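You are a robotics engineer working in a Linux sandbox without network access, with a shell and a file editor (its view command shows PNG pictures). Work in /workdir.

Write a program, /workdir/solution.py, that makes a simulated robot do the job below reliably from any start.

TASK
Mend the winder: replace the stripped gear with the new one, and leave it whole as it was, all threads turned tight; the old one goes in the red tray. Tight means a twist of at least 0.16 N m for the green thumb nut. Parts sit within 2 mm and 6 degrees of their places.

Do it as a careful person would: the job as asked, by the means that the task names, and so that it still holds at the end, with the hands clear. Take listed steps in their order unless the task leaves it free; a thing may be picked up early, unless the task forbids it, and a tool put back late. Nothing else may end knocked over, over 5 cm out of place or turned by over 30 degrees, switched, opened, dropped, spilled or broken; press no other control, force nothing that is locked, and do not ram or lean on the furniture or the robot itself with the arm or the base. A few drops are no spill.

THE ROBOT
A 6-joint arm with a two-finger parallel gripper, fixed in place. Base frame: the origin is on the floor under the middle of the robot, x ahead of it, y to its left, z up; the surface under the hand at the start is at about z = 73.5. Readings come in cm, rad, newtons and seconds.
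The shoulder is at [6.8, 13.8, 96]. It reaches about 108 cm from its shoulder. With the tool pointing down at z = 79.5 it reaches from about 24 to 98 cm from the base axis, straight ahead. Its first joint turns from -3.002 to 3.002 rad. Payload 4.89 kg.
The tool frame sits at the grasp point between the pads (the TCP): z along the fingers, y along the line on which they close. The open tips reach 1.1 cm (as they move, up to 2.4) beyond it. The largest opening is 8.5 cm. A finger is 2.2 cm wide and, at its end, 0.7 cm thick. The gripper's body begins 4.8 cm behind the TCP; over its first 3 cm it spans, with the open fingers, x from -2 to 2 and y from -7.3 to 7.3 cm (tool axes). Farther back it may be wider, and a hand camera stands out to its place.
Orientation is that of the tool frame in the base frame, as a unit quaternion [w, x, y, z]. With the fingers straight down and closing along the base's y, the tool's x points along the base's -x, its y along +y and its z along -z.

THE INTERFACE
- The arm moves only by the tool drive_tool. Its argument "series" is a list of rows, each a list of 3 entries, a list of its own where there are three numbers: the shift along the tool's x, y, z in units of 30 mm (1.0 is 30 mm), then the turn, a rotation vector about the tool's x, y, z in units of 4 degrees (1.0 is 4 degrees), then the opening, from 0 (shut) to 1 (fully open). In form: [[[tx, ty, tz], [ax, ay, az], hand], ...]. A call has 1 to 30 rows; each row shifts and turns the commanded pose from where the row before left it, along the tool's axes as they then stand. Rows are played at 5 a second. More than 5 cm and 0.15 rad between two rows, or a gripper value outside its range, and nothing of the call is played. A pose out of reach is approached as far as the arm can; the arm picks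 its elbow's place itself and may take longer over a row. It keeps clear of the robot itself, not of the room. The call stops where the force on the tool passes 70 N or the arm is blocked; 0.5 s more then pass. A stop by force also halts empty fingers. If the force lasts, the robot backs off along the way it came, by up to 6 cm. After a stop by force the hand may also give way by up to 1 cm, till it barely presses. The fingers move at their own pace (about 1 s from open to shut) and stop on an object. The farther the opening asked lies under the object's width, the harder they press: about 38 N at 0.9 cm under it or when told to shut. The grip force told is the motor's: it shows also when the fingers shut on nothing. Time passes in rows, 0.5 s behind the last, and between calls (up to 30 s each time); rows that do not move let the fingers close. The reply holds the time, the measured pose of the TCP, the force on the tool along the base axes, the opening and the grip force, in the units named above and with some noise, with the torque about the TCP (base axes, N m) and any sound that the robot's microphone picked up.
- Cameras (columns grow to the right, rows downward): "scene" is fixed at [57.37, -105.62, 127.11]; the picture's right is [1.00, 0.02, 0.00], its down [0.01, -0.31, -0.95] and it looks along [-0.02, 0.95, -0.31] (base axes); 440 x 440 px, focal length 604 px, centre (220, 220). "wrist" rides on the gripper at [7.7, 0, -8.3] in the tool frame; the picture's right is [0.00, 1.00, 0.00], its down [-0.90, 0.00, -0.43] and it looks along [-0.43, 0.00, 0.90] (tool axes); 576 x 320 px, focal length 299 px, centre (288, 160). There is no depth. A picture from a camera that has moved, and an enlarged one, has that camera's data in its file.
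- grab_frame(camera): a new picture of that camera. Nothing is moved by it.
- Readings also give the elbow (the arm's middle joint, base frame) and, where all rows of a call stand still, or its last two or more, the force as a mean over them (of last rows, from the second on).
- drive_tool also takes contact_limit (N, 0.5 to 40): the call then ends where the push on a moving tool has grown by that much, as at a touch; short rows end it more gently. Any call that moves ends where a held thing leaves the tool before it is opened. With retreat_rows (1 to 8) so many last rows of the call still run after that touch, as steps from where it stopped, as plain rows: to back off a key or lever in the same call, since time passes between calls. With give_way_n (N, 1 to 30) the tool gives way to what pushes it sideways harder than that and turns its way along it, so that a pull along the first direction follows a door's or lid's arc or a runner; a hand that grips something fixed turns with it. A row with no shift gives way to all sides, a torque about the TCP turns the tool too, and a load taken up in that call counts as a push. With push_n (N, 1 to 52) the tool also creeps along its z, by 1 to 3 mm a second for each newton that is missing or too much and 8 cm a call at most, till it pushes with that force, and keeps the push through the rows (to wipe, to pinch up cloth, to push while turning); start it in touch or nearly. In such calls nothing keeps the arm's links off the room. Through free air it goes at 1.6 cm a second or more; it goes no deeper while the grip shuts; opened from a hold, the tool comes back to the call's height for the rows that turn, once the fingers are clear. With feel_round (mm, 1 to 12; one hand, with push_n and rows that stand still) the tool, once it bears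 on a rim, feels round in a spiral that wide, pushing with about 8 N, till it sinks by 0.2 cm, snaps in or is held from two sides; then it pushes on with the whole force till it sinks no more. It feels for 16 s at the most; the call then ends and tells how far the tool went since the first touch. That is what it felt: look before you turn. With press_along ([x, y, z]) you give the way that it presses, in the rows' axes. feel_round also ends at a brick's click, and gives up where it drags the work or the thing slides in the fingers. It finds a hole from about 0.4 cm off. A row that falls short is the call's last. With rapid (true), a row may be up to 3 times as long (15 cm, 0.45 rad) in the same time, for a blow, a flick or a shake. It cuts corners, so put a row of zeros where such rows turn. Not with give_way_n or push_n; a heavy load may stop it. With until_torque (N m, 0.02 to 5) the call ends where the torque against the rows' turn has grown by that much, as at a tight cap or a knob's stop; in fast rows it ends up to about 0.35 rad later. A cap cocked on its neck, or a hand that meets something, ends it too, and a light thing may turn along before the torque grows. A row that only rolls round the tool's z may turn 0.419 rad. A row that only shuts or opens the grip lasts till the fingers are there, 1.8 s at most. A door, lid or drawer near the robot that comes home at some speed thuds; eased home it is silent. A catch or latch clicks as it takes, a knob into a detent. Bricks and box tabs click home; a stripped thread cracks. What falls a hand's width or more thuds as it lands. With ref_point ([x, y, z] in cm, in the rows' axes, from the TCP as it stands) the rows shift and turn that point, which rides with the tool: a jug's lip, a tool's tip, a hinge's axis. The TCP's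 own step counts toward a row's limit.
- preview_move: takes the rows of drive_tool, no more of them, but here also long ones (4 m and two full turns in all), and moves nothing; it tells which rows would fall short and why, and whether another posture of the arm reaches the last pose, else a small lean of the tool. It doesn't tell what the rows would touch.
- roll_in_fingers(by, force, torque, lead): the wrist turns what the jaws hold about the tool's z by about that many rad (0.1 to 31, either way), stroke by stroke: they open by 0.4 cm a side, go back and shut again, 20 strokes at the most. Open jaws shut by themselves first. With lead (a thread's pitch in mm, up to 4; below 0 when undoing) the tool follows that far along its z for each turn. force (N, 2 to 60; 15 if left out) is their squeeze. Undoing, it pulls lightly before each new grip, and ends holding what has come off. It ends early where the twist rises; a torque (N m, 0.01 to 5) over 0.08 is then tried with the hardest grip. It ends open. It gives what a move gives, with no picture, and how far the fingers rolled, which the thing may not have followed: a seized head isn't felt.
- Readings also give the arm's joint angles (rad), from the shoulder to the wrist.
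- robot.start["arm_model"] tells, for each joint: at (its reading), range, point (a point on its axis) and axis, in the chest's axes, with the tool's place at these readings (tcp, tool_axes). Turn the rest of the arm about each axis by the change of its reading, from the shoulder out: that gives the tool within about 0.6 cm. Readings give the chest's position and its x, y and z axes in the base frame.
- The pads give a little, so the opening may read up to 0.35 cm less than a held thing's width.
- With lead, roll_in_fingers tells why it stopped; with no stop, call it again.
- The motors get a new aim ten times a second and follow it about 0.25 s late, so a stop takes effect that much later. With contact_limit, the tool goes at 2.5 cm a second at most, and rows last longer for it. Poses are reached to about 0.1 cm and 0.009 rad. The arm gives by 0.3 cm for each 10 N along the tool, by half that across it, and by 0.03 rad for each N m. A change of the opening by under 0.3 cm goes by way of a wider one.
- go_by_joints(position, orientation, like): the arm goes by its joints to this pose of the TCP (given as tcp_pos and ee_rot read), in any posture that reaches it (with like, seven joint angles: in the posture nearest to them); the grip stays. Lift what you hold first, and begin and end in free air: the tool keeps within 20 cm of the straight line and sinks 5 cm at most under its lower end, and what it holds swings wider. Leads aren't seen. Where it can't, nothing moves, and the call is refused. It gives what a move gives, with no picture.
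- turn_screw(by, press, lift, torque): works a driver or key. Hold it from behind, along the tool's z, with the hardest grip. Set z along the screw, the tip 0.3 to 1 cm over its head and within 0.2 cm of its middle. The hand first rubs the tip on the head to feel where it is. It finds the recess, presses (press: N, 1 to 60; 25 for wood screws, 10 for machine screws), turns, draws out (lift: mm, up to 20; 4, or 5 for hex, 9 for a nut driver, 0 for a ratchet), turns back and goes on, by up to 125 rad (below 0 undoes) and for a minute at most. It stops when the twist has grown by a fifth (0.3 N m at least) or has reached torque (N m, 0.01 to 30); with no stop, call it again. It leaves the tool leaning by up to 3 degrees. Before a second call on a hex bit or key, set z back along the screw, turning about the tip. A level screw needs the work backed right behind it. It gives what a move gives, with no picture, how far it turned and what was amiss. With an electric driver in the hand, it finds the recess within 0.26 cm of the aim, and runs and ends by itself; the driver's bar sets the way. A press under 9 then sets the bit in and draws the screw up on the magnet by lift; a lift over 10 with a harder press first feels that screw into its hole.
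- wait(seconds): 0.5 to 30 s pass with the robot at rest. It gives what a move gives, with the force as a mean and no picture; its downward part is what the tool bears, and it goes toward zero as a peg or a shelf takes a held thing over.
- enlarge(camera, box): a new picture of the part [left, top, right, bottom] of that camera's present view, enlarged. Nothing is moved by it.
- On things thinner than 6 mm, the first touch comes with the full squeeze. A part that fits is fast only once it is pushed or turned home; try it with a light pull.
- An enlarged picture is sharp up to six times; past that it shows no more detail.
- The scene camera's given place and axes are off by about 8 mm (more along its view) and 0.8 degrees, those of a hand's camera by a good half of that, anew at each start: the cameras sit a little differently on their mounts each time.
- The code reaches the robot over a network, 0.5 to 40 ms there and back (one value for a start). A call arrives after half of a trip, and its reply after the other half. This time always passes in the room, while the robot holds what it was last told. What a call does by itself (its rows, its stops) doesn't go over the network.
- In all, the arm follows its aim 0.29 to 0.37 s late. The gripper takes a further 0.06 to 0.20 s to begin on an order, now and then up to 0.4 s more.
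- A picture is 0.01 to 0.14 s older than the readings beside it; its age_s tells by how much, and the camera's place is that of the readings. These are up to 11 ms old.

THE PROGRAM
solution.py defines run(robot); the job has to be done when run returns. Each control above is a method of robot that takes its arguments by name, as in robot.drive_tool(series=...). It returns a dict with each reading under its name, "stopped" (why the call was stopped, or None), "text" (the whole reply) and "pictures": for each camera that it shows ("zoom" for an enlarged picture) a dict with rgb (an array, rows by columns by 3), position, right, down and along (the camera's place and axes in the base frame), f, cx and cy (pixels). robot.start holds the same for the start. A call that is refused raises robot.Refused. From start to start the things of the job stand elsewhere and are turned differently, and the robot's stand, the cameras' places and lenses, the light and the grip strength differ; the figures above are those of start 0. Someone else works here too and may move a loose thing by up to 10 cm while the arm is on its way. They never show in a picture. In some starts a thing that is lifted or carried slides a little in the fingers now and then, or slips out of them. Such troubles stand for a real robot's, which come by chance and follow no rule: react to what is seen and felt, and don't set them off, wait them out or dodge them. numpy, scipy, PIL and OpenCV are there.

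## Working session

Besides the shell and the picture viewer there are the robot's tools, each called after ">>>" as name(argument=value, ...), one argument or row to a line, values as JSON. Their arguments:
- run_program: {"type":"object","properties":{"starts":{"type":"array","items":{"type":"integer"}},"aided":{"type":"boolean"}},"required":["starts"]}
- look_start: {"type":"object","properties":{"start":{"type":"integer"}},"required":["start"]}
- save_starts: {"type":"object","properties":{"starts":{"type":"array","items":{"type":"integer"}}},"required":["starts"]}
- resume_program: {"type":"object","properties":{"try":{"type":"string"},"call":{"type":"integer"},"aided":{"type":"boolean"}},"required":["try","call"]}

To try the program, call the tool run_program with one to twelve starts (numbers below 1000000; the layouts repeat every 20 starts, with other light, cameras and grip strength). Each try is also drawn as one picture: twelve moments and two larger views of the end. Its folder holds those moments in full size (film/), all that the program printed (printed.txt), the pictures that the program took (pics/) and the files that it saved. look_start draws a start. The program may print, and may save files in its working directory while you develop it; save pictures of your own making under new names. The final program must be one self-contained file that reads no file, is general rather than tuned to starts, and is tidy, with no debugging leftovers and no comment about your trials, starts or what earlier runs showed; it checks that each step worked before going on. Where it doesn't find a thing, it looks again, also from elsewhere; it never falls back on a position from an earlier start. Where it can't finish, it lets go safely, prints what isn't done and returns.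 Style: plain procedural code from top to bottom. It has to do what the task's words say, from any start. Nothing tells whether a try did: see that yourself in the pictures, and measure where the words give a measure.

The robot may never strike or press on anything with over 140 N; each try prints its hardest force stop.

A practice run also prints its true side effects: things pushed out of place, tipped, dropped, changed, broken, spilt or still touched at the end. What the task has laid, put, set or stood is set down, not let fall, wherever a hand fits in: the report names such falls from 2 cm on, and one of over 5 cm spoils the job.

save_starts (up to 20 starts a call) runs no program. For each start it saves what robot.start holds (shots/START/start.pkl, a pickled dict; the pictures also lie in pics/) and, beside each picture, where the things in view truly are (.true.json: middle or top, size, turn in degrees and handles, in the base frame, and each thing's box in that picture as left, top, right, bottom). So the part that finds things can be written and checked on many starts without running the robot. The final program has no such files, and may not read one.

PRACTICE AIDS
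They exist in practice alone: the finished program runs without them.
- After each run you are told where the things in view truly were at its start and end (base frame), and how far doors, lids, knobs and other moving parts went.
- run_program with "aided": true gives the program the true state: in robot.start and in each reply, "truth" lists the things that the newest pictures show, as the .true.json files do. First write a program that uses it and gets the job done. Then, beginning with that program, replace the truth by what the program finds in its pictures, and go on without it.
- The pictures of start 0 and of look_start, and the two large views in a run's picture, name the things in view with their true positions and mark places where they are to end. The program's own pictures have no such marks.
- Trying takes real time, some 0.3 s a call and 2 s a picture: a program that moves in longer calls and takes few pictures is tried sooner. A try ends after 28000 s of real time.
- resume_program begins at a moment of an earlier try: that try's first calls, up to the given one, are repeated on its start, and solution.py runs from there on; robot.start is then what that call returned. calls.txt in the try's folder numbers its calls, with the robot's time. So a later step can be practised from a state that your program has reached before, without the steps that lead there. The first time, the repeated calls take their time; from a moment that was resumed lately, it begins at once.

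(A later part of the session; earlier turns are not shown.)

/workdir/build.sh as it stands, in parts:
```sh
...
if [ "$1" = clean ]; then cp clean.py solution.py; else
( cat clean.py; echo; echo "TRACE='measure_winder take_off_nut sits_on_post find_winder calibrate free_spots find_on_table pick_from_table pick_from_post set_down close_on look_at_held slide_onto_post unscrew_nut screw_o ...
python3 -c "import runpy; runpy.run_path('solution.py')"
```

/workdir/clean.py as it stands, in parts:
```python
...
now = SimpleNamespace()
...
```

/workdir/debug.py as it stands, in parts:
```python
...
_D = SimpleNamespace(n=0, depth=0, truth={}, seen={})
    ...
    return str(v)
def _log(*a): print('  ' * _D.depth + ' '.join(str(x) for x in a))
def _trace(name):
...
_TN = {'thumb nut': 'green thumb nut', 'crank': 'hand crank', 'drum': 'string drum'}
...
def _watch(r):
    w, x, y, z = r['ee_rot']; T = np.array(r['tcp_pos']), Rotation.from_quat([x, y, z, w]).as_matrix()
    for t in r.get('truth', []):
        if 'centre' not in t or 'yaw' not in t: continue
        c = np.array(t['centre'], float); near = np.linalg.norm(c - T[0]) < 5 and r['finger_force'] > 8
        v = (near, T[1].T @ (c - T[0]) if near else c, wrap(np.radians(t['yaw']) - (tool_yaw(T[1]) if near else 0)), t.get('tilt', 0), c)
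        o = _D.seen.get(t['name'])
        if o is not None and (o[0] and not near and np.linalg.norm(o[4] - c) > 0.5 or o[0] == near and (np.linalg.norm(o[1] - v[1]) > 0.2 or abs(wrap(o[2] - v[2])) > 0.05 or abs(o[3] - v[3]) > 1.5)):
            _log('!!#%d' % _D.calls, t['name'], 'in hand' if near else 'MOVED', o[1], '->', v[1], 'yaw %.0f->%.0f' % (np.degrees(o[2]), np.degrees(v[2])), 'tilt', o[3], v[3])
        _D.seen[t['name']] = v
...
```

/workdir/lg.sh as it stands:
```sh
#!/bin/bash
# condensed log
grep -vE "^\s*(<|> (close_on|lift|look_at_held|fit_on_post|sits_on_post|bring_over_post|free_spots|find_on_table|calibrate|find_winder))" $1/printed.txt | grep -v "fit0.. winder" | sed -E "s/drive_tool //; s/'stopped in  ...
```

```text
truly, at the end (base frame, cm): new gear middle [72.3, -14.7, 75.4], turned 3.0 degrees; string drum middle [56.3, 7.4, 75.5], turned -37.0 degrees; hand crank middle [67.4, -17.5, 75.2], turned -46.0 degrees; green thumb nut middle [58.9, -8.9, 74.2], turned -45.0 degrees; stripped gear middle [58.3, 21.8, 75.2], turned -45.0 degrees; winder leaflet middle [90.9, 18.5, 86.8], turned -42.0 degrees; red tray middle [58.5, 21.8, 74.9], turned -45.0 degrees
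.51] y3.7 t0.0> <[ 72.26 -14.5   76.92] y-135.3 t0.0>) t=527.8 call=204
      #205 drive_tool {'contact_limit': 6} [72.26, -14.46, 77.25] F [-0.53, -0.37, 2.52] T [0.02, 0.01, 0.0] open 4.52 0.1 ['stopped in row 9: the force on the tool changed by as much as was asked; the commanded pose now lies on the ro']
    < close_on False
  < pick_from_table False
  > pick_from_table (new gear) t=535.5 call=208
    > find_on_table (new gear) t=537.7 call=210
      fit024 new gear <[ 72.27 -14.46  73.51] y3.4 t0.0> score 0.49 1.6s TRUE [72.2, -14.6] foot 73.3 y3.0 t10
    < find_on_table <[ 72.27 -14.46  73.51] y3.4 t0.0>
    #219 drive_tool {'contact_limit': 12} [72.24, -14.54, 79.84] F [-0.14, -0.14, -0.12] T [0.0, -0.02, 0.0] open 4.53 0.1 []
    fit025 new gear <[ 72.27 -14.5   73.51] y3.8 t0.0> score 0.41 0.5s TRUE [72.2, -14.6] foot 73.3 y3.0 t10
    > close_on (new gear <[ 72.27 -14.5   73.51] y3.8 t0.0> <[ 72.27 -14.5   76.92] y-135.3 t0.0>) t=552.5 call=221
      #222 drive_tool {'contact_limit': 6} [72.27, -14.59, 77.22] F [0.0, 0.3, 1.4] T [0.03, 0.01, 0.02] open 4.53 0.4 ['stopped in row 8: the force on the tool changed by as much as was asked; the commanded pose now lies on the ro']
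    < close_on False
  < pick_from_table False
  > pick_from_table (new gear) t=559.8 call=225
    > find_on_table (new gear) t=562.0 call=227
      fit026 new gear <[ 72.33 -14.49  73.51] y3.6 t0.0> score 0.51 1.4s TRUE [72.3, -14.7] foot 73.3 y3.0 t10
    < find_on_table <[ 72.33 -14.49  73.51] y3.6 t0.0>
    #236 drive_tool {'contact_limit': 12} [72.25, -14.46, 79.91] F [0.08, 0.1, -0.02] T [0.0, 0.01, 0.02] open 4.53 0.0 []
    fit027 new gear <[ 72.37 -14.54  73.51] y1.9 t0.0> score 0.40 0.3s TRUE [72.3, -14.7] foot 73.3 y3.0 t10
  < pick_from_table False
mount [ 0.07 -0.19  0.23] [ 0.18 -0.3  -0.39] post [67.01 -0.86 73.51] real s 459
Traceback (most recent call last):
  File "solution.py", line 993, in run
    try: _run(_Spy(robot))
         ~~~~^^^^^^^^^^^^^
  File "solution.py", line 927, in run
    put_on(part)
    ~~~~~~^^^^^^
  File "solution.py", line 950, in g
    try: r = f(*a, **k)
             ~^^^^^^^^^
  File "solution.py", line 915, in put_on
    raise Trouble(f"the {part['name']} did not go on")
<run_path>.Trouble: the new gear did not go on

start 8: the program crashed; ended at 51 s after 39 calls; force stops 0; side effects: none; picture: runs/012_start8/film.png
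truly, at the start (base frame, cm): new gear middle [99.4, -29.1, 74.8], turned 117.0 degrees; string drum middle [70.6, -4.4, 80.5], turned -45.0 degrees; hand crank middle [70.3, -4.1, 83.6], turned -45.0 degrees; green thumb nut middle [70.6, -4.4, 83.5], turned -45.0 degrees; stripped gear middle [70.6, -4.4, 77.8], turned -45.0 degrees; red tray top [62.1, 18.2, 73.9], turned -45.0 degrees
truly, at the end (base frame, cm): new gear middle [99.4, -29.1, 74.8], turned 117.0 degrees; string drum middle [70.6, -4.4, 80.5], turned -45.0 degrees; hand crank middle [70.3, -4.1, 83.6], turned -45.0 degrees; green thumb nut middle [70.6, -4.4, 83.5], turned -45.0 degrees; stripped gear middle [70.6, -4.4, 77.8], turned -45.0 degrees; red tray top [62.1, 18.2, 73.9], turned -45.0 degrees; red tray middle [62.1, 18.2, 74.9], turned -45.0 degrees; winder leaflet middle [95.1, 12.7, 86.8], turned -50.0 degrees
> measure_winder () t=0.0 call=0
  > find_winder () t=0.0 call=0
    fit001 winder <[71.08 -4.62 74.16] y-45.4 t0.6> score 0.85 4.6s 
  < find_winder <[71.08 -4.62 74.16] y-45.4 t0.0>
  > calibrate (<[71.08 -4.62 74.16] y-45.4 t0.0>) t=3.9 call=4
    fit002 winder <[71.2  -4.17 74.13] y-45.4 t0.3> score 0.81 0.5s 
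    fit003 winder <[70.96 -4.91 74.13] y-45.4 t0.5> score 0.81 0.6s 
    fit004 winder <[70.22 -4.91 74.07] y-45.5 t0.4> score 0.70 1.2s 
    #16 drive_tool {'contact_limit': 12} [78.08, -9.28, 88.37] F [0.12, -0.14, -0.07] T [-0.02, -0.01, -0.05] open 8.53 0.1 []
    fit005 winder <[70.45 -4.21 73.88] y-45.5 t0.5> score 0.79 0.7s 
    fit006 winder <[71.07 -4.25 74.27] y-45.2 t0.8> score 0.88 0.8s 
    fit007 winder <[71.55 -4.48 74.11] y-45.4 t0.2> score 0.72 0.6s 
  < calibrate <[70.05 -5.18 75.98] y-31.7 t0.0>
< measure_winder None
> take_off_nut () t=36.7 call=28
  > free_spots (thumb nut -0.55) t=36.7 call=28
  < free_spots ([ 61.87 -13.26  75.98] [ 69.62 -16.84  75.98] [57.3  -7.92 75.98])
  > unscrew_nut () t=38.0 call=31
    #35 drive_tool {'contact_limit': 12} [70.05, -5.21, 90.97] F [-0.01, -0.21, -0.02] T [0.04, 0.01, 0.0] open 4.2 0.0 []
    > close_on (thumb nut <[70.05 -5.18 85.28] y-31.7 t0.0> <[70.05 -5.18 87.98] y-135.4 t0.0>) t=44.9 call=35
      #36 drive_tool {'contact_limit': 6} [70.04, -5.2, 88.19] F [0.1, 0.4, -0.16] T [0.01, 0.01, 0.0] open 4.2 0.1 []
    < close_on False
mount [ 1.17 -1.39 -1.7 ] [  0.88  -1.88 -13.63] post [70.05 -5.18 75.98] real s 57
Traceback (most recent call last):
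  File "solution.py", line 993, in run
    try: _run(_Spy(robot))
         ~~~~^^^^^^^^^^^^^
  File "solution.py", line 922, in run
    take_off_nut()
    ~~~~~~~~~~~~^^
  File "solution.py", line 950, in g
    try: r = f(*a, **k)
             ~^^^^^^^^^
  File "solution.py", line 874, in take_off_nut
    unscrew_nut()
    ~~~~~~~~~~~^^
  File "solution.py", line 950, in g
    try: r = f(*a, **k)
             ~^^^^^^^^^
  File "solution.py", line 833, in unscrew_nut
    raise Trouble("the thumb nut could not be gripped")
<run_path>.Trouble: the thumb nut could not be gripped

start 9: the program ran to its end; ended at 826 s after 275 calls; force stops 0; side effects: none; picture: runs/012_start9/film.png
truly, at the start (base frame, cm): new gear middle [61.9, -22.4, 74.8], turned -63.0 degrees; string drum middle [60.0, -0.8, 80.5], turned -45.0 degrees; hand crank middle [59.7, -0.6, 83.6], turned -45.0 degrees; green thumb nut middle [60.0, -0.8, 83.5], turned -45.0 degrees; stripped gear middle [60.0, -0.8, 77.8], turned -45.0 degrees; red tray top [51.5, 21.8, 73.9], turned -45.0 degrees; red tray middle [51.5, 21.8, 74.9], turned -45.0 degrees; winder leaflet middle [80.0, 17.5, 86.8], turned -45.0 degrees
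truly, at the end (base frame, cm): new gear middle [60.0, -0.8, 77.8], turned -45.0 degrees; string drum middle [60.0, -0.8, 80.5], turned -45.0 degrees; hand crank middle [59.7, -0.6, 83.6], turned -45.0 degrees; green thumb nut middle [60.0, -0.8, 83.5], turned -38.0 degrees; stripped gear middle [51.3, 21.9, 75.2], turned -45.0 degrees; red tray top [51.5, 21.8, 73.9], turned -45.0 degrees; red tray middle [51.5, 21.8, 74.9], turned -45.0 degrees; winder leaflet middle [80.0, 17.5, 86.8], turned -45.0 degrees
[51.74 -9.1  76.26] y-135.2 t0.0>) t=630.2 call=250
      #251 drive_tool {'contact_limit': 6} [51.61, -9.17, 76.39] F [0.11, -0.21, -0.05] T [0.0, 0.02, 0.0] open 4.62 0.0 []
    < close_on True
    > lift (thumb nut) t=641.2 call=258
      #259 drive_tool {'contact_limit': 20} [51.74, -9.07, 88.29] F [0.04, 0.23, -0.09] T [0.0, -0.01, 0.01] open 2.61 44.4 []
    < lift True
  < pick_from_table True
  > screw_on_nut () t=647.1 call=259
    > bring_over_post (thumb nut 0.28) t=647.1 call=259
      > look_at_held (thumb nut) t=649.4 call=260
        fit030 thumb nut <[59.85 -0.8  85.47] y16.1 t0.6> score 0.83 0.3s TRUE [59.9, -0.8] foot 85.5 y-44.0 t0
      < look_at_held True
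      !!#262 hand crank in hand [-0.09  0.28  4.6 ] -> [-0.05  0.39  3.97] yaw -89->-89 tilt 0 0
    < bring_over_post True
    !!#263 hand crank in hand [-0.05  0.39  3.97] -> [-0.06  0.37  2.71] yaw -89->-89 tilt 0 0
    #263 drive_tool {'contact_limit': 4} [59.93, -0.9, 86.31] F [-0.7, -0.3, -0.9] T [-0.01, -0.01, 0.01] open 2.61 43.6 ['stopped in row 16: the force on the tool changed by as much as was asked; the commanded pose now lies on the r']
    #264 drive_tool {'push_n': 4} [59.93, -0.9, 86.31] F [-0.94, 0.23, 3.37] T [0.0, 0.0, -0.02] open 2.61 43.6 []
    #265 roll_in_fingers {'by': 31, 'force': 20, 'torque': 0.25, 'lead': 1.25} [60.01, -0.84, 86.03] F [-0.02, -0.11, -0.02] T [0.01, 0.0, 0.0] open 3.89 0.1 ['fingers rolled: 19.373', 'strokes: 7']
    !!#266 green thumb nut MOVED [60.  -0.8 83.9] -> [60.  -0.8 83.6] yaw -74->107 tilt 0 0
    #266 roll_in_fingers {'by': 31, 'force': 20, 'torque': 0.25, 'lead': 1.25} [59.96, -0.86, 85.86] F [0.03, 0.0, 0.13] T [-0.01, -0.01, 0.01] open 3.89 0.0 ['fingers rolled: 15.708', 'strokes: 6']
    !!#267 green thumb nut MOVED [60.  -0.8 83.6] -> [60.  -0.8 83.5] yaw 107->-38 tilt 0 0
    #267 roll_in_fingers {'by': 31, 'force': 20, 'torque': 0.25, 'lead': 1.25} [59.93, -0.85, 85.86] F [0.03, -0.06, 0.15] T [0.05, 0.0, -0.04] open 3.91 0.1 ['fingers rolled: 2.251', 'strokes: 3', 'stopped: the twist at the wrist rose to the torque asked for']
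  < screw_on_nut True
  > sits_on_post (thumb nut) t=819.0 call=270
    > fit_on_post (thumb nut) t=821.3 call=272
      fit031 thumb nut <[59.86 -0.87 82.87] y-7.3 t0.4> score 0.82 0.3s TRUE [60.0, -0.8] foot 82.8 y-38.0 t0
    < fit_on_post (<[59.86 -0.87 82.87] y-7.3 t0.4> 0.82)
  < sits_on_post True
< put_on None
mount [ 0.59 -0.3  -0.64] [-0.08  0.24 -0.41] post [59.96 -0.86 73.56] real s 663

start 10: the program ran to its end; ended at 873 s after 302 calls; force stops 0; side effects: none; picture: runs/012_start10/film.png
truly, at the start (base frame, cm): new gear middle [93.8, 1.5, 74.8], turned -119.0 degrees; string drum middle [81.2, -0.8, 80.5], turned -45.0 degrees; hand crank middle [80.9, -0.6, 83.6], turned -45.0 degrees; green thumb nut middle [81.2, -0.8, 83.5], turned -45.0 degrees; stripped gear middle [81.2, -0.8, 77.8], turned -45.0 degrees; red tray top [72.7, 21.8, 73.9], turned -45.0 degrees; red tray middle [72.7, 21.8, 74.9], turned -45.0 degrees
truly, at the end (base frame, cm): new gear middle [81.2, -0.8, 77.8], turned -135.0 degrees; string drum middle [81.2, -0.9, 80.5], turned -45.0 degrees; hand crank middle [81.0, -0.6, 83.6], turned -45.0 degrees; green thumb nut middle [81.2, -0.8, 83.5], turned -40.0 degrees; stripped gear middle [73.1, 22.0, 75.2], turned -45.0 degrees; red tray top [72.7, 21.8, 73.9], turned -45.0 degrees; red tray middle [72.7, 21.8, 74.9], turned -45.0 degrees; winder leaflet middle [100.5, 20.0, 86.8], turned -44.0 degrees
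-9.   76.26] y-135.0 t0.0>) t=673.4 call=277
      #278 drive_tool {'contact_limit': 6} [72.99, -9.04, 76.46] F [0.23, -0.28, -0.25] T [-0.01, 0.01, 0.01] open 4.61 0.0 []
    < close_on True
    > lift (thumb nut) t=684.8 call=285
      #286 drive_tool {'contact_limit': 20} [73.13, -8.95, 88.27] F [-0.04, -0.09, -0.28] T [-0.01, -0.02, -0.01] open 2.62 39.8 []
    < lift True
  < pick_from_table True
  > screw_on_nut () t=690.9 call=286
    > bring_over_post (thumb nut 0.24) t=690.9 call=286
      > look_at_held (thumb nut) t=693.1 call=287
        fit035 thumb nut <[81.19 -0.95 85.43] y13.7 t0.6> score 0.85 0.3s TRUE [81.2, -0.9] foot 85.4 y-46.0 t0
      < look_at_held True
      !!#289 hand crank in hand [-0.17  0.41  4.53] -> [-0.08  0.34  3.95] yaw -90->-90 tilt 0 0
    < bring_over_post True
    !!#290 hand crank in hand [-0.08  0.34  3.95] -> [-0.12  0.31  2.66] yaw -90->-90 tilt 0 0
    #290 drive_tool {'contact_limit': 4} [81.15, -0.87, 86.26] F [0.0, -1.0, -0.3] T [0.0, -0.01, 0.03] open 2.62 39.3 ['stopped in row 18: the force on the tool changed by as much as was asked; the commanded pose now lies on the r']
    #291 drive_tool {'push_n': 4} [81.15, -0.87, 86.26] F [-0.85, -0.62, 3.92] T [-0.01, 0.04, 0.0] open 2.62 39.6 []
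    #292 roll_in_fingers {'by': 31, 'force': 20, 'torque': 0.25, 'lead': 1.25} [81.22, -0.84, 85.97] F [0.12, -0.07, -0.6] T [0.0, -0.01, 0.0] open 3.88 0.1 ['fingers rolled: 19.373', 'strokes: 7']
    !!#293 green thumb nut MOVED [81.2 -0.8 83.9] -> [81.2 -0.8 83.6] yaw -77->103 tilt 0 0
    #293 roll_in_fingers {'by': 31, 'force': 20, 'torque': 0.25, 'lead': 1.25} [81.17, -0.86, 85.75] F [-0.07, -0.01, 0.12] T [0.01, 0.0, 0.0] open 3.88 0.1 ['fingers rolled: 15.708', 'strokes: 6']
    !!#294 green thumb nut MOVED [81.2 -0.8 83.6] -> [81.2 -0.8 83.5] yaw 103->-40 tilt 0 0
    #294 roll_in_fingers {'by': 31, 'force': 20, 'torque': 0.25, 'lead': 1.25} [81.2, -0.93, 85.69] F [0.03, 0.09, -0.01] T [0.03, 0.02, -0.01] open 3.89 0.0 ['fingers rolled: 2.217', 'strokes: 3', 'stopped: the twist at the wrist rose to the torque asked for']
  < screw_on_nut True
  > sits_on_post (thumb nut) t=866.0 call=297
    > fit_on_post (thumb nut) t=868.6 call=299
      fit036 thumb nut <[81.11 -0.91 82.87] y19.9 t0.2> score 0.84 0.4s TRUE [81.2, -0.8] foot 82.8 y-40.0 t0
    < fit_on_post (<[81.11 -0.91 82.87] y19.9 t0.2> 0.84)
  < sits_on_post True
< put_on None
mount [-0.25  0.25  0.46] [-0.04  0.21  0.37] post [81.23 -0.83 73.56] real s 700

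start 11: the program crashed; ended at 762 s after 343 calls; force stops 0; side effects: tw nut on the floor; winch leaflet is still touched; picture: runs/012_start11/film.png
truly, at the start (base frame, cm): new gear middle [86.4, -24.0, 74.8], turned -70.0 degrees; string drum middle [67.0, -7.9, 80.5], turned -45.0 degrees; hand crank middle [66.8, -7.6, 83.6], turned -45.0 degrees; green thumb nut middle [67.0, -7.9, 83.5], turned -45.0 degrees; stripped gear middle [67.0, -7.9, 77.8], turned -45.0 degrees; red tray top [58.5, 14.7, 73.9], turned -45.0 degrees; red tray middle [58.5, 14.7, 74.9], turned -45.0 degrees; winder leaflet middle [89.1, 10.2, 86.8], turned -43.0 degrees
truly, at the end (base frame, cm): new gear middle [67.0, -7.9, 77.8], turned -45.0 degrees; string drum middle [67.0, -7.9, 80.5], turned -44.0 degrees; hand crank middle [66.7, -7.7, 83.6], turned -43.0 degrees; stripped gear middle [58.9, 14.7, 75.2], turned -45.0 degrees; red tray top [58.5, 14.7, 73.9], turned -45.0 degrees; winder leaflet middle [92.3, 14.4, 86.8], turned -45.0 degrees; red tray middle [58.5, 14.7, 74.9], turned -45.0 degrees; wheelset middle [108.1, -36.3, 76.7], turned -45.0 degrees
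87.23] F [-3.1, -1.7, 0.7] T [-0.03, 0.04, -0.05] open 4.65 0.2 ['stopped in row 4: the force on the tool changed by as much as was asked; the commanded pose now lies on the ro']
  < pick_from_table False
  > pick_from_table (thumb nut) t=722.7 call=304
    > find_on_table (thumb nut) t=725.2 call=306
      fit034 thumb nut <[96.38  3.63 73.55] y11.0 t0.0> score 0.40 0.4s TRUE [49.0, -43.6] foot -0.5 y94.0 t90
    < find_on_table <[96.38  3.63 73.55] y11.0 t0.0>
    #317 drive_tool {'contact_limit': 12} [96.38, 3.35, 86.38] F [-2.9, -3.2, -0.3] T [-0.04, 0.05, 0.02] open 4.64 0.2 ['stopped in row 5: the force on the tool changed by as much as was asked; the commanded pose now lies on the ro']
  < pick_from_table False
  > pick_from_table (thumb nut) t=735.7 call=317
    > find_on_table (thumb nut) t=738.2 call=319
      fit035 thumb nut <[96.29  3.77 73.55] y9.4 t0.0> score 0.40 0.4s TRUE [49.0, -43.6] foot -0.5 y94.0 t90
    < find_on_table <[96.29  3.77 73.55] y9.4 t0.0>
    #330 drive_tool {'contact_limit': 12} [96.13, 3.69, 86.44] F [-2.1, -2.9, 1.2] T [-0.02, 0.09, 0.06] open 4.66 0.1 ['stopped in row 5: the force on the tool changed by as much as was asked; the commanded pose now lies on the ro']
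  < pick_from_table False
  > pick_from_table (thumb nut) t=748.6 call=330
    > find_on_table (thumb nut) t=751.1 call=332
      fit036 thumb nut <[96.32  3.71 73.55] y11.1 t0.0> score 0.41 0.3s TRUE [49.0, -43.6] foot -0.5 y94.0 t90
    < find_on_table <[96.32  3.71 73.55] y11.1 t0.0>
    #343 drive_tool {'contact_limit': 12} [96.34, 3.52, 86.51] F [-2.3, -2.1, 0.4] T [-0.04, 0.05, 0.08] open 4.64 0.1 ['stopped in row 5: the force on the tool changed by as much as was asked; the commanded pose now lies on the ro']
  < pick_from_table False
mount [ 0.05  0.03 -0.04] [-0.09 -0.15  0.75] post [67.08 -7.88 73.55] real s 650
Traceback (most recent call last):
  File "solution.py", line 993, in run
    try: _run(_Spy(robot))
         ~~~~^^^^^^^^^^^^^
  File "solution.py", line 927, in run
    put_on(part)
    ~~~~~~^^^^^^
  File "solution.py", line 950, in g
    try: r = f(*a, **k)
             ~^^^^^^^^^
  File "solution.py", line 915, in put_on
    raise Trouble(f"the {part['name']} did not go on")
<run_path>.Trouble: the thumb nut did not go on

start 12: the program ran to its end; ended at 864 s after 298 calls; force stops 0; side effects: none; picture: runs/012_start12/film.png
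truly, at the start (base frame, cm): new gear middle [75.9, -16.1, 74.8], turned -82.0 degrees; string drum middle [67.0, -0.8, 80.5], turned -45.0 degrees; hand crank middle [66.8, -0.6, 83.6], turned -45.0 degrees; green thumb nut middle [67.0, -0.8, 83.5], turned -45.0 degrees; stripped gear middle [67.0, -0.8, 77.8], turned -45.0 degrees; red tray top [58.5, 21.8, 73.9], turned -45.0 degrees; red tray middle [58.5, 21.8, 74.9], turned -45.0 degrees
truly, at the end (base frame, cm): new gear middle [67.0, -0.8, 77.8], turned -45.0 degrees; string drum middle [67.0, -0.8, 80.5], turned -45.0 degrees; hand crank middle [66.8, -0.5, 83.6], turned -45.0 degrees; green thumb nut middle [67.0, -0.8, 83.5], turned -38.0 degrees; stripped gear middle [58.6, 21.9, 75.2], turned -45.0 degrees; red tray top [58.5, 21.8, 73.9], turned -45.0 degrees; winder leaflet middle [92.0, 6.0, 86.8], turned -63.0 degrees; red tray middle [58.5, 21.8, 74.9], turned -45.0 degrees
.83 0.3s TRUE [59.0, -9.0] foot 73.5 y-47.0 t0
    > close_on (thumb nut <[58.93 -9.   73.54] y12.7 t0.0> <[58.93 -9.   76.24] y-134.8 t0.0>) t=673.8 call=277
      #278 drive_tool {'contact_limit': 6} [58.98, -9.0, 76.48] F [0.21, 0.06, -0.36] T [-0.03, 0.0, 0.0] open 4.62 0.0 []
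    < close_on True
    > lift (thumb nut) t=679.9 call=281
      #282 drive_tool {'contact_limit': 20} [58.89, -9.02, 88.33] F [0.18, -0.16, 0.0] T [0.03, 0.0, -0.03] open 2.58 40.5 []
    < lift True
  < pick_from_table True
  > screw_on_nut () t=686.0 call=282
    > bring_over_post (thumb nut 0.22) t=686.0 call=282
      > look_at_held (thumb nut) t=688.2 call=283
        fit032 thumb nut <[67.14 -0.84 85.3 ] y12.8 t0.7> score 0.85 0.3s TRUE [67.2, -0.8] foot 85.3 y-47.0 t0
      < look_at_held True
      !!#285 hand crank in hand [0.   0.49 4.48] -> [-0.08  0.4   4.03] yaw -90->-90 tilt 0 0
    < bring_over_post True
    !!#286 hand crank in hand [-0.08  0.4   4.03] -> [-0.09  0.43  2.75] yaw -90->-90 tilt 0 0
    #286 drive_tool {'contact_limit': 4} [67.03, -0.85, 86.35] F [-2.54, -0.88, -0.62] T [0.07, 0.12, -0.03] open 2.58 41.0 []
    #287 drive_tool {'push_n': 4} [67.02, -0.85, 86.35] F [-2.11, -2.76, 3.96] T [0.06, 0.15, 0.0] open 2.58 41.1 []
    #288 roll_in_fingers {'by': 31, 'force': 20, 'torque': 0.25, 'lead': 1.25} [66.98, -0.88, 85.99] F [-0.05, 0.01, 0.08] T [-0.02, 0.01, 0.03] open 3.9 0.1 ['fingers rolled: 19.373', 'strokes: 7']
    !!#289 green thumb nut MOVED [67.  -0.8 83.9] -> [67.  -0.8 83.6] yaw -78->101 tilt 0 0
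    #289 roll_in_fingers {'by': 31, 'force': 20, 'torque': 0.25, 'lead': 1.25} [67.01, -0.84, 85.82] F [-0.11, -0.08, -0.01] T [0.01, -0.01, 0.04] open 3.9 0.2 ['fingers rolled: 15.708', 'strokes: 6']
    !!#290 green thumb nut MOVED [67.  -0.8 83.6] -> [67.  -0.8 83.5] yaw 101->-38 tilt 0 0
    #290 roll_in_fingers {'by': 31, 'force': 20, 'torque': 0.25, 'lead': 1.25} [67.03, -0.76, 85.81] F [-0.17, 0.12, -0.25] T [-0.03, -0.02, 0.01] open 3.93 0.1 ['fingers rolled: 2.321', 'strokes: 3', 'stopped: the twist at the wrist rose to the torque asked for']
  < screw_on_nut True
  > sits_on_post (thumb nut) t=857.8 call=293
    > fit_on_post (thumb nut) t=860.1 call=295
      fit033 thumb nut <[67.02 -0.92 82.84] y21.3 t0.2> score 0.82 0.3s TRUE [67.0, -0.8] foot 82.8 y-38.0 t0
    < fit_on_post (<[67.02 -0.92 82.84] y21.3 t0.2> 0.82)
  < sits_on_post True
< put_on None
mount [ 0.35 -0.39 -0.17] [-0.15  0.01  0.6 ] post [67.04 -0.83 73.54] real s 732

start 13: the program ran to its end; ended at 833 s after 287 calls; force stops 0; side effects: none; picture: runs/012_start13/film.png
truly, at the start (base frame, cm): new gear middle [64.1, -23.7, 74.8], turned 162.0 degrees; string drum middle [63.5, -4.4, 80.5], turned -45.0 degrees; hand crank middle [63.2, -4.1, 83.6], turned -45.0 degrees; green thumb nut middle [63.5, -4.4, 83.5], turned -45.0 degrees; stripped gear middle [63.5, -4.4, 77.8], turned -45.0 degrees; red tray top [55.0, 18.2, 73.9], turned -45.0 degrees
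truly, at the end (base frame, cm): new gear middle [63.5, -4.4, 77.8], turned 136.0 degrees; string drum middle [63.5, -4.4, 80.5], turned -43.0 degrees; hand crank middle [63.2, -4.1, 83.6], turned -45.0 degrees; green thumb nut middle [63.5, -4.4, 83.5], turned -41.0 degrees; stripped gear middle [55.2, 18.2, 75.2], turned -37.0 degrees; red tray top [55.0, 18.2, 73.9], turned -45.0 degrees; winder leaflet middle [85.3, 0.0, 86.8], turned -55.0 degrees; red tray middle [55.0, 18.2, 74.9], turned -45.0 degrees
 t0.0> <[ 55.37 -12.52  76.24] y-135.7 t0.0>) t=634.4 call=258
      #259 drive_tool {'contact_limit': 6} [55.33, -12.44, 76.43] F [-0.13, -0.05, -0.04] T [-0.01, 0.02, 0.02] open 4.6 0.0 []
    < close_on True
    > lift (thumb nut) t=645.2 call=266
      #267 drive_tool {'contact_limit': 20} [55.44, -12.38, 88.27] F [0.15, -0.18, 0.11] T [-0.01, 0.0, 0.0] open 2.6 50.2 []
    < lift True
  < pick_from_table True
  > screw_on_nut () t=651.2 call=267
    > bring_over_post (thumb nut 0.28) t=651.2 call=267
      > look_at_held (thumb nut) t=653.5 call=268
        fit030 thumb nut <[63.57 -4.32 85.44] y16.1 t0.8> score 0.85 0.4s TRUE [63.6, -4.3] foot 85.4 y-44.0 t0
      < look_at_held True
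      !!#270 hand crank in hand [0.05 0.41 4.57] -> [-0.11  0.42  4.03] yaw -90->-90 tilt 0 0
    < bring_over_post True
    !!#275 hand crank in hand [-0.05  0.47  4.06] -> [-0.08  0.4   2.7 ] yaw -90->-90 tilt 0 0
    #275 drive_tool {'contact_limit': 4} [63.46, -4.41, 86.3] F [-1.0, 0.7, 0.1] T [0.0, 0.01, 0.0] open 2.6 49.9 ['stopped in row 17: the force on the tool changed by as much as was asked; the commanded pose now lies on the r']
    #276 drive_tool {'push_n': 4} [63.46, -4.41, 86.3] F [-4.29, 3.02, 4.18] T [0.06, 0.06, -0.02] open 2.6 50.1 []
    #277 roll_in_fingers {'by': 31, 'force': 20, 'torque': 0.25, 'lead': 1.25} [63.54, -4.43, 86.05] F [-0.17, 0.26, -0.17] T [-0.04, 0.0, 0.03] open 3.87 0.1 ['fingers rolled: 19.373', 'strokes: 7']
    !!#278 green thumb nut MOVED [63.5 -4.4 83.9] -> [63.5 -4.4 83.6] yaw -73->110 tilt 0 0
    #278 roll_in_fingers {'by': 31, 'force': 20, 'torque': 0.25, 'lead': 1.25} [63.55, -4.38, 85.93] F [-0.06, 0.14, -0.03] T [0.02, 0.0, 0.02] open 3.83 0.0 ['fingers rolled: 15.708', 'strokes: 6']
    !!#279 green thumb nut MOVED [63.5 -4.4 83.6] -> [63.5 -4.4 83.5] yaw 110->-41 tilt 0 0
    #279 roll_in_fingers {'by': 31, 'force': 20, 'torque': 0.25, 'lead': 1.25} [63.5, -4.43, 85.95] F [-0.1, 0.21, 0.04] T [0.01, 0.04, 0.0] open 3.81 0.0 ['fingers rolled: 2.269', 'strokes: 3', 'stopped: the twist at the wrist rose to the torque asked for']
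  < screw_on_nut True
  > sits_on_post (thumb nut) t=825.6 call=282
    > fit_on_post (thumb nut) t=828.0 call=284
      fit031 thumb nut <[63.44 -4.48 82.85] y18.9 t0.2> score 0.78 0.3s TRUE [63.5, -4.4] foot 82.8 y-41.0 t0
    < fit_on_post (<[63.44 -4.48 82.85] y18.9 t0.2> 0.78)
  < sits_on_post True
< put_on None
mount [0.5  0.15 0.15] [-0.16  0.08 -0.35] post [63.55 -4.4  73.54] real s 679

start 14: the program ran to its end; ended at 825 s after 269 calls; force stops 0; side effects: none; picture: runs/012_start14/film.png
truly, at the start (base frame, cm): new gear middle [77.1, -2.4, 74.8], turned 93.0 degrees; string drum middle [63.5, 9.8, 80.5], turned -45.0 degrees; hand crank middle [63.2, 10.0, 83.6], turned -45.0 degrees; green thumb nut middle [63.5, 9.8, 83.5], turned -45.0 degrees; stripped gear middle [63.5, 9.8, 77.8], turned -45.0 degrees; rack cross middle [90.4, -35.5, 74.7], turned -37.0 degrees
truly, at the end (base frame, cm): new gear middle [63.5, 9.8, 77.8], turned 135.0 degrees; string drum middle [63.5, 9.8, 80.5], turned -45.0 degrees; hand crank middle [63.2, 10.2, 83.6], turned -45.0 degrees; green thumb nut middle [63.5, 9.8, 83.5], turned -38.0 degrees; stripped gear middle [55.1, 32.5, 75.2], turned -45.0 degrees; red tray top [55.0, 32.4, 73.9], turned -45.0 degrees; red tray middle [55.0, 32.4, 74.9], turned -45.0 degrees; winder leaflet middle [87.7, 25.6, 86.8], turned -49.0 degrees
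] y15.7 t0.0> <[55.12  1.57 76.27] y-135.6 t0.0>) t=627.1 call=243
      #244 drive_tool {'contact_limit': 6} [55.08, 1.52, 76.47] F [0.0, 0.0, -0.07] T [-0.03, -0.01, -0.03] open 4.63 0.1 []
    < close_on True
    > lift (thumb nut) t=638.7 call=251
      #252 drive_tool {'contact_limit': 20} [55.16, 1.7, 88.29] F [0.14, 0.44, 0.1] T [0.01, 0.0, 0.02] open 2.62 41.2 []
    < lift True
  < pick_from_table True
  > screw_on_nut () t=644.6 call=252
    > bring_over_post (thumb nut 0.27) t=644.6 call=252
      > look_at_held (thumb nut) t=646.9 call=253
        fit030 thumb nut <[63.54  9.79 85.6 ] y15.8 t1.0> score 0.84 0.8s TRUE [63.6, 9.9] foot 85.5 y-44.0 t0
      < look_at_held True
      !!#255 hand crank in hand [0.01 0.5  4.7 ] -> [-0.18  0.6   3.94] yaw -89->-89 tilt 0 0
    < bring_over_post True
    !!#257 hand crank in hand [-0.12  0.5   3.98] -> [-0.15  0.52  2.73] yaw -89->-89 tilt 0 0
    #257 drive_tool {'contact_limit': 4} [63.47, 9.73, 86.33] F [1.0, -0.7, 0.3] T [0.0, 0.0, -0.02] open 2.62 41.6 ['stopped in row 18: the force on the tool changed by as much as was asked; the commanded pose now lies on the r']
    #258 drive_tool {'push_n': 4} [63.47, 9.73, 86.33] F [-0.48, -0.15, 3.31] T [0.01, 0.03, 0.01] open 2.62 42.2 []
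    #259 roll_in_fingers {'by': 31, 'force': 20, 'torque': 0.25, 'lead': 1.25} [63.51, 9.76, 86.05] F [0.12, 0.02, -0.15] T [0.01, 0.0, -0.02] open 3.9 0.1 ['fingers rolled: 19.199', 'strokes: 7']
    !!#260 green thumb nut MOVED [63.5  9.8 83.9] -> [63.5  9.8 83.6] yaw -64->117 tilt 0 0
    #260 roll_in_fingers {'by': 31, 'force': 20, 'torque': 0.25, 'lead': 1.25} [63.43, 9.77, 85.87] F [0.02, 0.06, 0.08] T [0.0, 0.02, -0.02] open 3.9 0.0 ['fingers rolled: 15.708', 'strokes: 6']
    !!#261 green thumb nut MOVED [63.5  9.8 83.6] -> [63.5  9.8 83.5] yaw 117->-38 tilt 0 0
    #261 roll_in_fingers {'by': 31, 'force': 20, 'torque': 0.25, 'lead': 1.25} [63.48, 9.75, 85.85] F [-0.04, 0.12, -0.09] T [-0.01, 0.04, -0.01] open 3.93 0.2 ['fingers rolled: 2.304', 'strokes: 3', 'stopped: the twist at the wrist rose to the torque asked for']
  < screw_on_nut True
  > sits_on_post (thumb nut) t=818.5 call=264
    > fit_on_post (thumb nut) t=821.1 call=266
      fit031 thumb nut <[63.47  9.71 82.86] y22.2 t0.4> score 0.82 0.4s TRUE [63.5, 9.8] foot 82.8 y-38.0 t0
    < fit_on_post (<[63.47  9.71 82.86] y22.2 t0.4> 0.82)
  < sits_on_post True
< put_on None
mount [ 0.45 -0.32 -0.14] [ 0.16 -0.44 -0.69] post [63.48  9.74 73.57] real s 706

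start 15: the program ran to its end; ended at 880 s after 296 calls; force stops 0; side effects: none; picture: runs/012_start15/film.png
truly, at the start (base frame, cm): new gear middle [85.2, -19.2, 74.8], turned -61.0 degrees; string drum middle [70.6, 2.7, 80.5], turned -45.0 degrees; hand crank middle [70.3, 3.0, 83.6], turned -45.0 degrees; green thumb nut middle [70.6, 2.7, 83.5], turned -45.0 degrees; stripped gear middle [70.6, 2.7, 77.8], turned -45.0 degrees; red tray top [62.1, 25.3, 73.9], turned -45.0 degrees
truly, at the end (base frame, cm): new gear middle [70.6, 2.7, 77.8], turned -45.0 degrees; string drum middle [70.6, 2.7, 80.5], turned -135.0 degrees; hand crank middle [70.3, 2.9, 83.6], turned -45.0 degrees; green thumb nut middle [70.6, 2.7, 83.5], turned -38.0 degrees; stripped gear middle [62.0, 25.6, 75.2], turned -45.0 degrees; red tray top [62.1, 25.3, 73.9], turned -45.0 degrees; red tray middle [62.1, 25.3, 74.9], turned -45.0 degrees; winder leaflet middle [86.9, 25.8, 86.8], turned -48.0 degrees
.4 t0.0> <[62.35 -5.6  76.29] y-134.5 t0.0>) t=676.6 call=269
      #270 drive_tool {'contact_limit': 6} [62.29, -5.6, 76.41] F [-0.02, -0.1, 0.12] T [0.01, -0.01, -0.01] open 4.64 0.1 []
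    < close_on True
    > lift (thumb nut) t=686.8 call=276
      #277 drive_tool {'contact_limit': 20} [62.3, -5.64, 88.35] F [-0.1, -0.04, 0.03] T [0.02, 0.01, -0.01] open 2.6 41.0 []
    < lift True
  < pick_from_table True
  > screw_on_nut () t=692.7 call=277
    > bring_over_post (thumb nut 0.27) t=692.7 call=277
      > look_at_held (thumb nut) t=695.0 call=278
        fit032 thumb nut <[70.83  2.82 85.49] y15.3 t0.7> score 0.85 0.4s TRUE [70.9, 2.9] foot 85.5 y-44.0 t0
      < look_at_held True
      !!#280 hand crank in hand [0.31 0.42 4.69] -> [-0.1   0.31  4.17] yaw -91->-91 tilt 0 0
    < bring_over_post True
    !!#284 hand crank in hand [0.   0.35 4.07] -> [-0.09  0.36  2.81] yaw -91->-91 tilt 0 0
    #284 drive_tool {'contact_limit': 4} [70.5, 2.63, 86.41] F [-0.1, -1.1, -0.1] T [0.04, 0.0, 0.02] open 2.6 40.9 ['stopped in row 17: the force on the tool changed by as much as was asked; the commanded pose now lies on the r']
    #285 drive_tool {'push_n': 4} [70.51, 2.63, 86.41] F [-1.58, -2.19, 4.17] T [0.11, 0.16, -0.05] open 2.6 40.5 []
    #286 roll_in_fingers {'by': 31, 'force': 20, 'torque': 0.25, 'lead': 1.25} [70.6, 2.7, 86.09] F [0.14, -0.12, -0.6] T [0.03, -0.02, -0.03] open 3.88 0.0 ['fingers rolled: 19.373', 'strokes: 7']
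    !!#287 green thumb nut MOVED [70.6  2.7 83.9] -> [70.6  2.7 83.6] yaw -74->106 tilt 0 0
    #287 roll_in_fingers {'by': 31, 'force': 20, 'torque': 0.25, 'lead': 1.25} [70.61, 2.67, 85.83] F [0.03, 0.06, -0.06] T [-0.01, -0.02, -0.03] open 3.88 0.1 ['fingers rolled: 15.708', 'strokes: 6']
    !!#288 green thumb nut MOVED [70.6  2.7 83.6] -> [70.6  2.7 83.5] yaw 106->-38 tilt 0 0
    #288 roll_in_fingers {'by': 31, 'force': 20, 'torque': 0.25, 'lead': 1.25} [70.59, 2.66, 85.81] F [0.04, 0.06, -0.05] T [-0.01, 0.02, 0.0] open 3.92 0.1 ['fingers rolled: 2.199', 'strokes: 3', 'stopped: the twist at the wrist rose to the torque asked for']
  < screw_on_nut True
  > sits_on_post (thumb nut) t=873.5 call=291
    > fit_on_post (thumb nut) t=876.1 call=293
      fit033 thumb nut <[70.5   2.59 82.9 ] y-8.1 t0.4> score 0.81 0.4s TRUE [70.6, 2.7] foot 82.8 y-38.0 t0
    < fit_on_post (<[70.5   2.59 82.9 ] y-8.1 t0.4> 0.81)
  < sits_on_post True
< put_on None
mount [-0.41 -0.15  0.48] [-0.18 -0.18  0.14] post [70.56  2.67 73.59] real s 708
```

```bash
cd /workdir && python3 - <<'EOF'
s=open('debug.py').read()
s=s.replace("def _log(*a): print('  ' * _D.depth + ' '.join(str(x) for x in a))","_LOG = open('log.txt', 'w', buffering=1)\ndef _log(*a): print('  ' * _D.depth + ' '.join(str(x) for x in a), file=_LOG)")
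s=s.replace("near = np.linalg.norm(c - T[0]) < 5 and r['finger_force'] > 8","near = now.held is not None and _TN.get(now.held['name'], now.held['name']) == t['name'] and np.linalg.norm(c - T[0]) < 5 and r['finger_force'] > 8")
open('debug.py','w').write(s)
EOF
sed -i 's#\$1/printed.txt#$( [ -f $1/log.txt ] \&\& echo $1/log.txt || echo $1/printed.txt )#' lg.sh
./lg.sh runs/012_start7 | grep -v "'cl': 12" | sed -n '/put_on (new gear/,$p' | head -24; echo; grep -B12 -A12 "thumb nut MOVED.*\[ *[0-9.]* *-[0-9.]* *[-0-7][0-9.]*\]" runs/012_start11/printed.txt | cut -c1-220 | head -60
```

```text
> put_on (new gear) t=421.5 call=132
 > pick_from_table (new gear) t=421.5 call=132
 fit015 new gear <[ 78.4 -14.9 73.51] y81.5 t0.0> score 0.82 1.5s TRUE [78.5, -15.0] foot 73.5 y-9.0 t0
 fit016 new gear <[ 78.41 -15. 73.51] y81.5 t0.0> score 0.76 0.7s TRUE [78.5, -15.0] foot 73.5 y-9.0 t0
 #145 {'cl': 6} [78.46, -14.9, 77.21] F [0.21, -0.15, -0.05] open 4.54 0.0 []
 #153 {'cl': 20} [78.38, -14.98, 88.87] F [0.16, 0.07, -0.19] open 2.48 41.9 []
 > slide_onto_post (new gear) t=457.1 call=153
 !!#154 new gear MOVED [-0.08 0.05 2.17] -> [ 72.2 -14.6 75.4] yaw -53->3 tilt 0 11
 #154 {} [70.09, -4.75, 88.88] F [0.2, 1.7, 1.7] open 1.21 0.0 ['stopped in row 9: the held thing left the tool; the commanded pose is now the measured one']
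 fit017 new gear <[68.15 -0.99 76.54] y50.8 t1.3> score 0.10 1.1s TRUE [72.2, -14.6] foot 73.3 y3.0 t11
 > pick_from_table (new gear) t=464.0 call=159
 fit018 new gear <[ 72.27 -14.45 73.51] y3.7 t0.0> score 0.52 3.5s TRUE [72.2, -14.6] foot 73.3 y3.0 t11
 fit019 new gear <[ 72.28 -14.5 73.51] y3.7 t0.0> score 0.42 0.4s TRUE [72.2, -14.6] foot 73.3 y3.0 t11
 #171 {'cl': 6} [72.35, -14.5, 77.27] F [-1.07, -0.63, 4.47] open 4.52 0.4 [TOUCH9]
 > pick_from_table (new gear) t=487.8 call=174
 fit020 new gear <[ 72.29 -14.43 73.51] y3.5 t0.0> score 0.48 1.7s TRUE [72.2, -14.6] foot 73.2 y3.0 t11
 fit021 new gear <[ 72.29 -14.5 73.51] y3.5 t0.0> score 0.42 0.3s TRUE [72.2, -14.6] foot 73.2 y3.0 t11
 #189 {'cl': 6} [72.32, -14.55, 77.22] F [0.02, 0.22, 3.8] open 4.53 0.5 [TOUCH9]
 > pick_from_table (new gear) t=512.9 call=192
 fit022 new gear <[ 72.31 -14.44 73.51] y3.5 t0.0> score 0.48 1.7s TRUE [72.2, -14.6] foot 73.2 y3.0 t11
 fit023 new gear <[ 72.26 -14.5 73.51] y3.7 t0.0> score 0.41 0.3s TRUE [72.2, -14.6] foot 73.2 y3.0 t11
 #205 {'cl': 6} [72.26, -14.46, 77.25] F [-0.53, -0.37, 2.52] open 4.52 0.1 [TOUCH9]
 > pick_from_table (new gear) t=535.5 call=208
 fit024 new gear <[ 72.27 -14.46 73.51] y3.4 t0.0> score 0.49 1.6s TRUE [72.2, -14.6] foot 73.3 y3.0 t10

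  < pick_from_table True
  > screw_on_nut () t=651.0 call=262
    > bring_over_post (thumb nut 0.24) t=651.0 call=262
      > look_at_held (thumb nut) t=653.3 call=263
        fit030 thumb nut <[66.96 -7.85 85.49] y14.0 t0.5> score 0.83 0.4s TRUE [67.0, -7.8] foot 85.5 y-45.0 t0
      < look_at_held True
      !!#265 hand crank in hand [-0.17  0.46  4.61] -> [-0.03  0.58  3.94] yaw -90->-90 tilt 0 0
    < bring_over_post True
    !!#268 hand crank in hand [-0.12  0.56  3.97] -> [0.01 0.59 3.11] yaw -89->-89 tilt 0 0
    #268 drive_tool {'contact_limit': 4} [67.13, -7.88, 86.71] F [0.1, 0.9, 0.7] T [0.01, 0.01, -0.01] open 2.6 45.5 ['stopped in row 15: the force on the tool changed by as much as was asked; the commanded pose now lies
    #269 drive_tool {'push_n': 4} [67.14, -7.88, 86.71] F [-0.39, 0.34, 3.75] T [-0.02, 0.03, 0.01] open 2.6 46.1 []
    !!#270 hand crank in hand [0.02 0.59 3.11] -> [0.31 0.22 2.79] yaw -89->-47 tilt 0 0
    !!#270 green thumb nut MOVED [-0.12  0.02  2.01] -> [ 49.  -43.6   1.3] yaw -90->94 tilt 0 90
    #270 roll_in_fingers {'by': 31, 'force': 20, 'torque': 0.25, 'lead': 1.25} [67.05, -7.87, 86.39] F [-0.02, 0.1, -0.05] T [-0.02, 0.02, -0.01] open 0.0 37.2 ['heard: thud, thud', 'fingers rolled: 3.84', 'strokes: 2', 
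  < screw_on_nut True
  > sits_on_post (thumb nut) t=689.3 call=273
    > fit_on_post (thumb nut) t=692.2 call=275
      fit031 thumb nut <[66.42 -8.62 82.9 ] y5.1 t4.4> score 0.26 0.3s TRUE [49.0, -43.6] foot -0.5 y94.0 t90
    < fit_on_post (<[66.42 -8.62 82.9 ] y5.1 t4.4> 0.00)
  < sits_on_post False
  > pick_from_table (thumb nut) t=694.5 call=278
    > find_on_table (thumb nut) t=694.5 call=278
      fit032 thumb nut <[96.97  0.37 73.55] y22.0 t0.0> score 0.51 0.3s TRUE [49.0, -43.6] foot -0.5 y94.0 t90
    < find_on_table <[96.97  0.37 73.55] y22.0 t0.0>
    !!#290 winder leaflet MOVED [89.1 10.2 86.8] -> [91.1 11.4 86.8] yaw -43->-39 tilt 0 0
```

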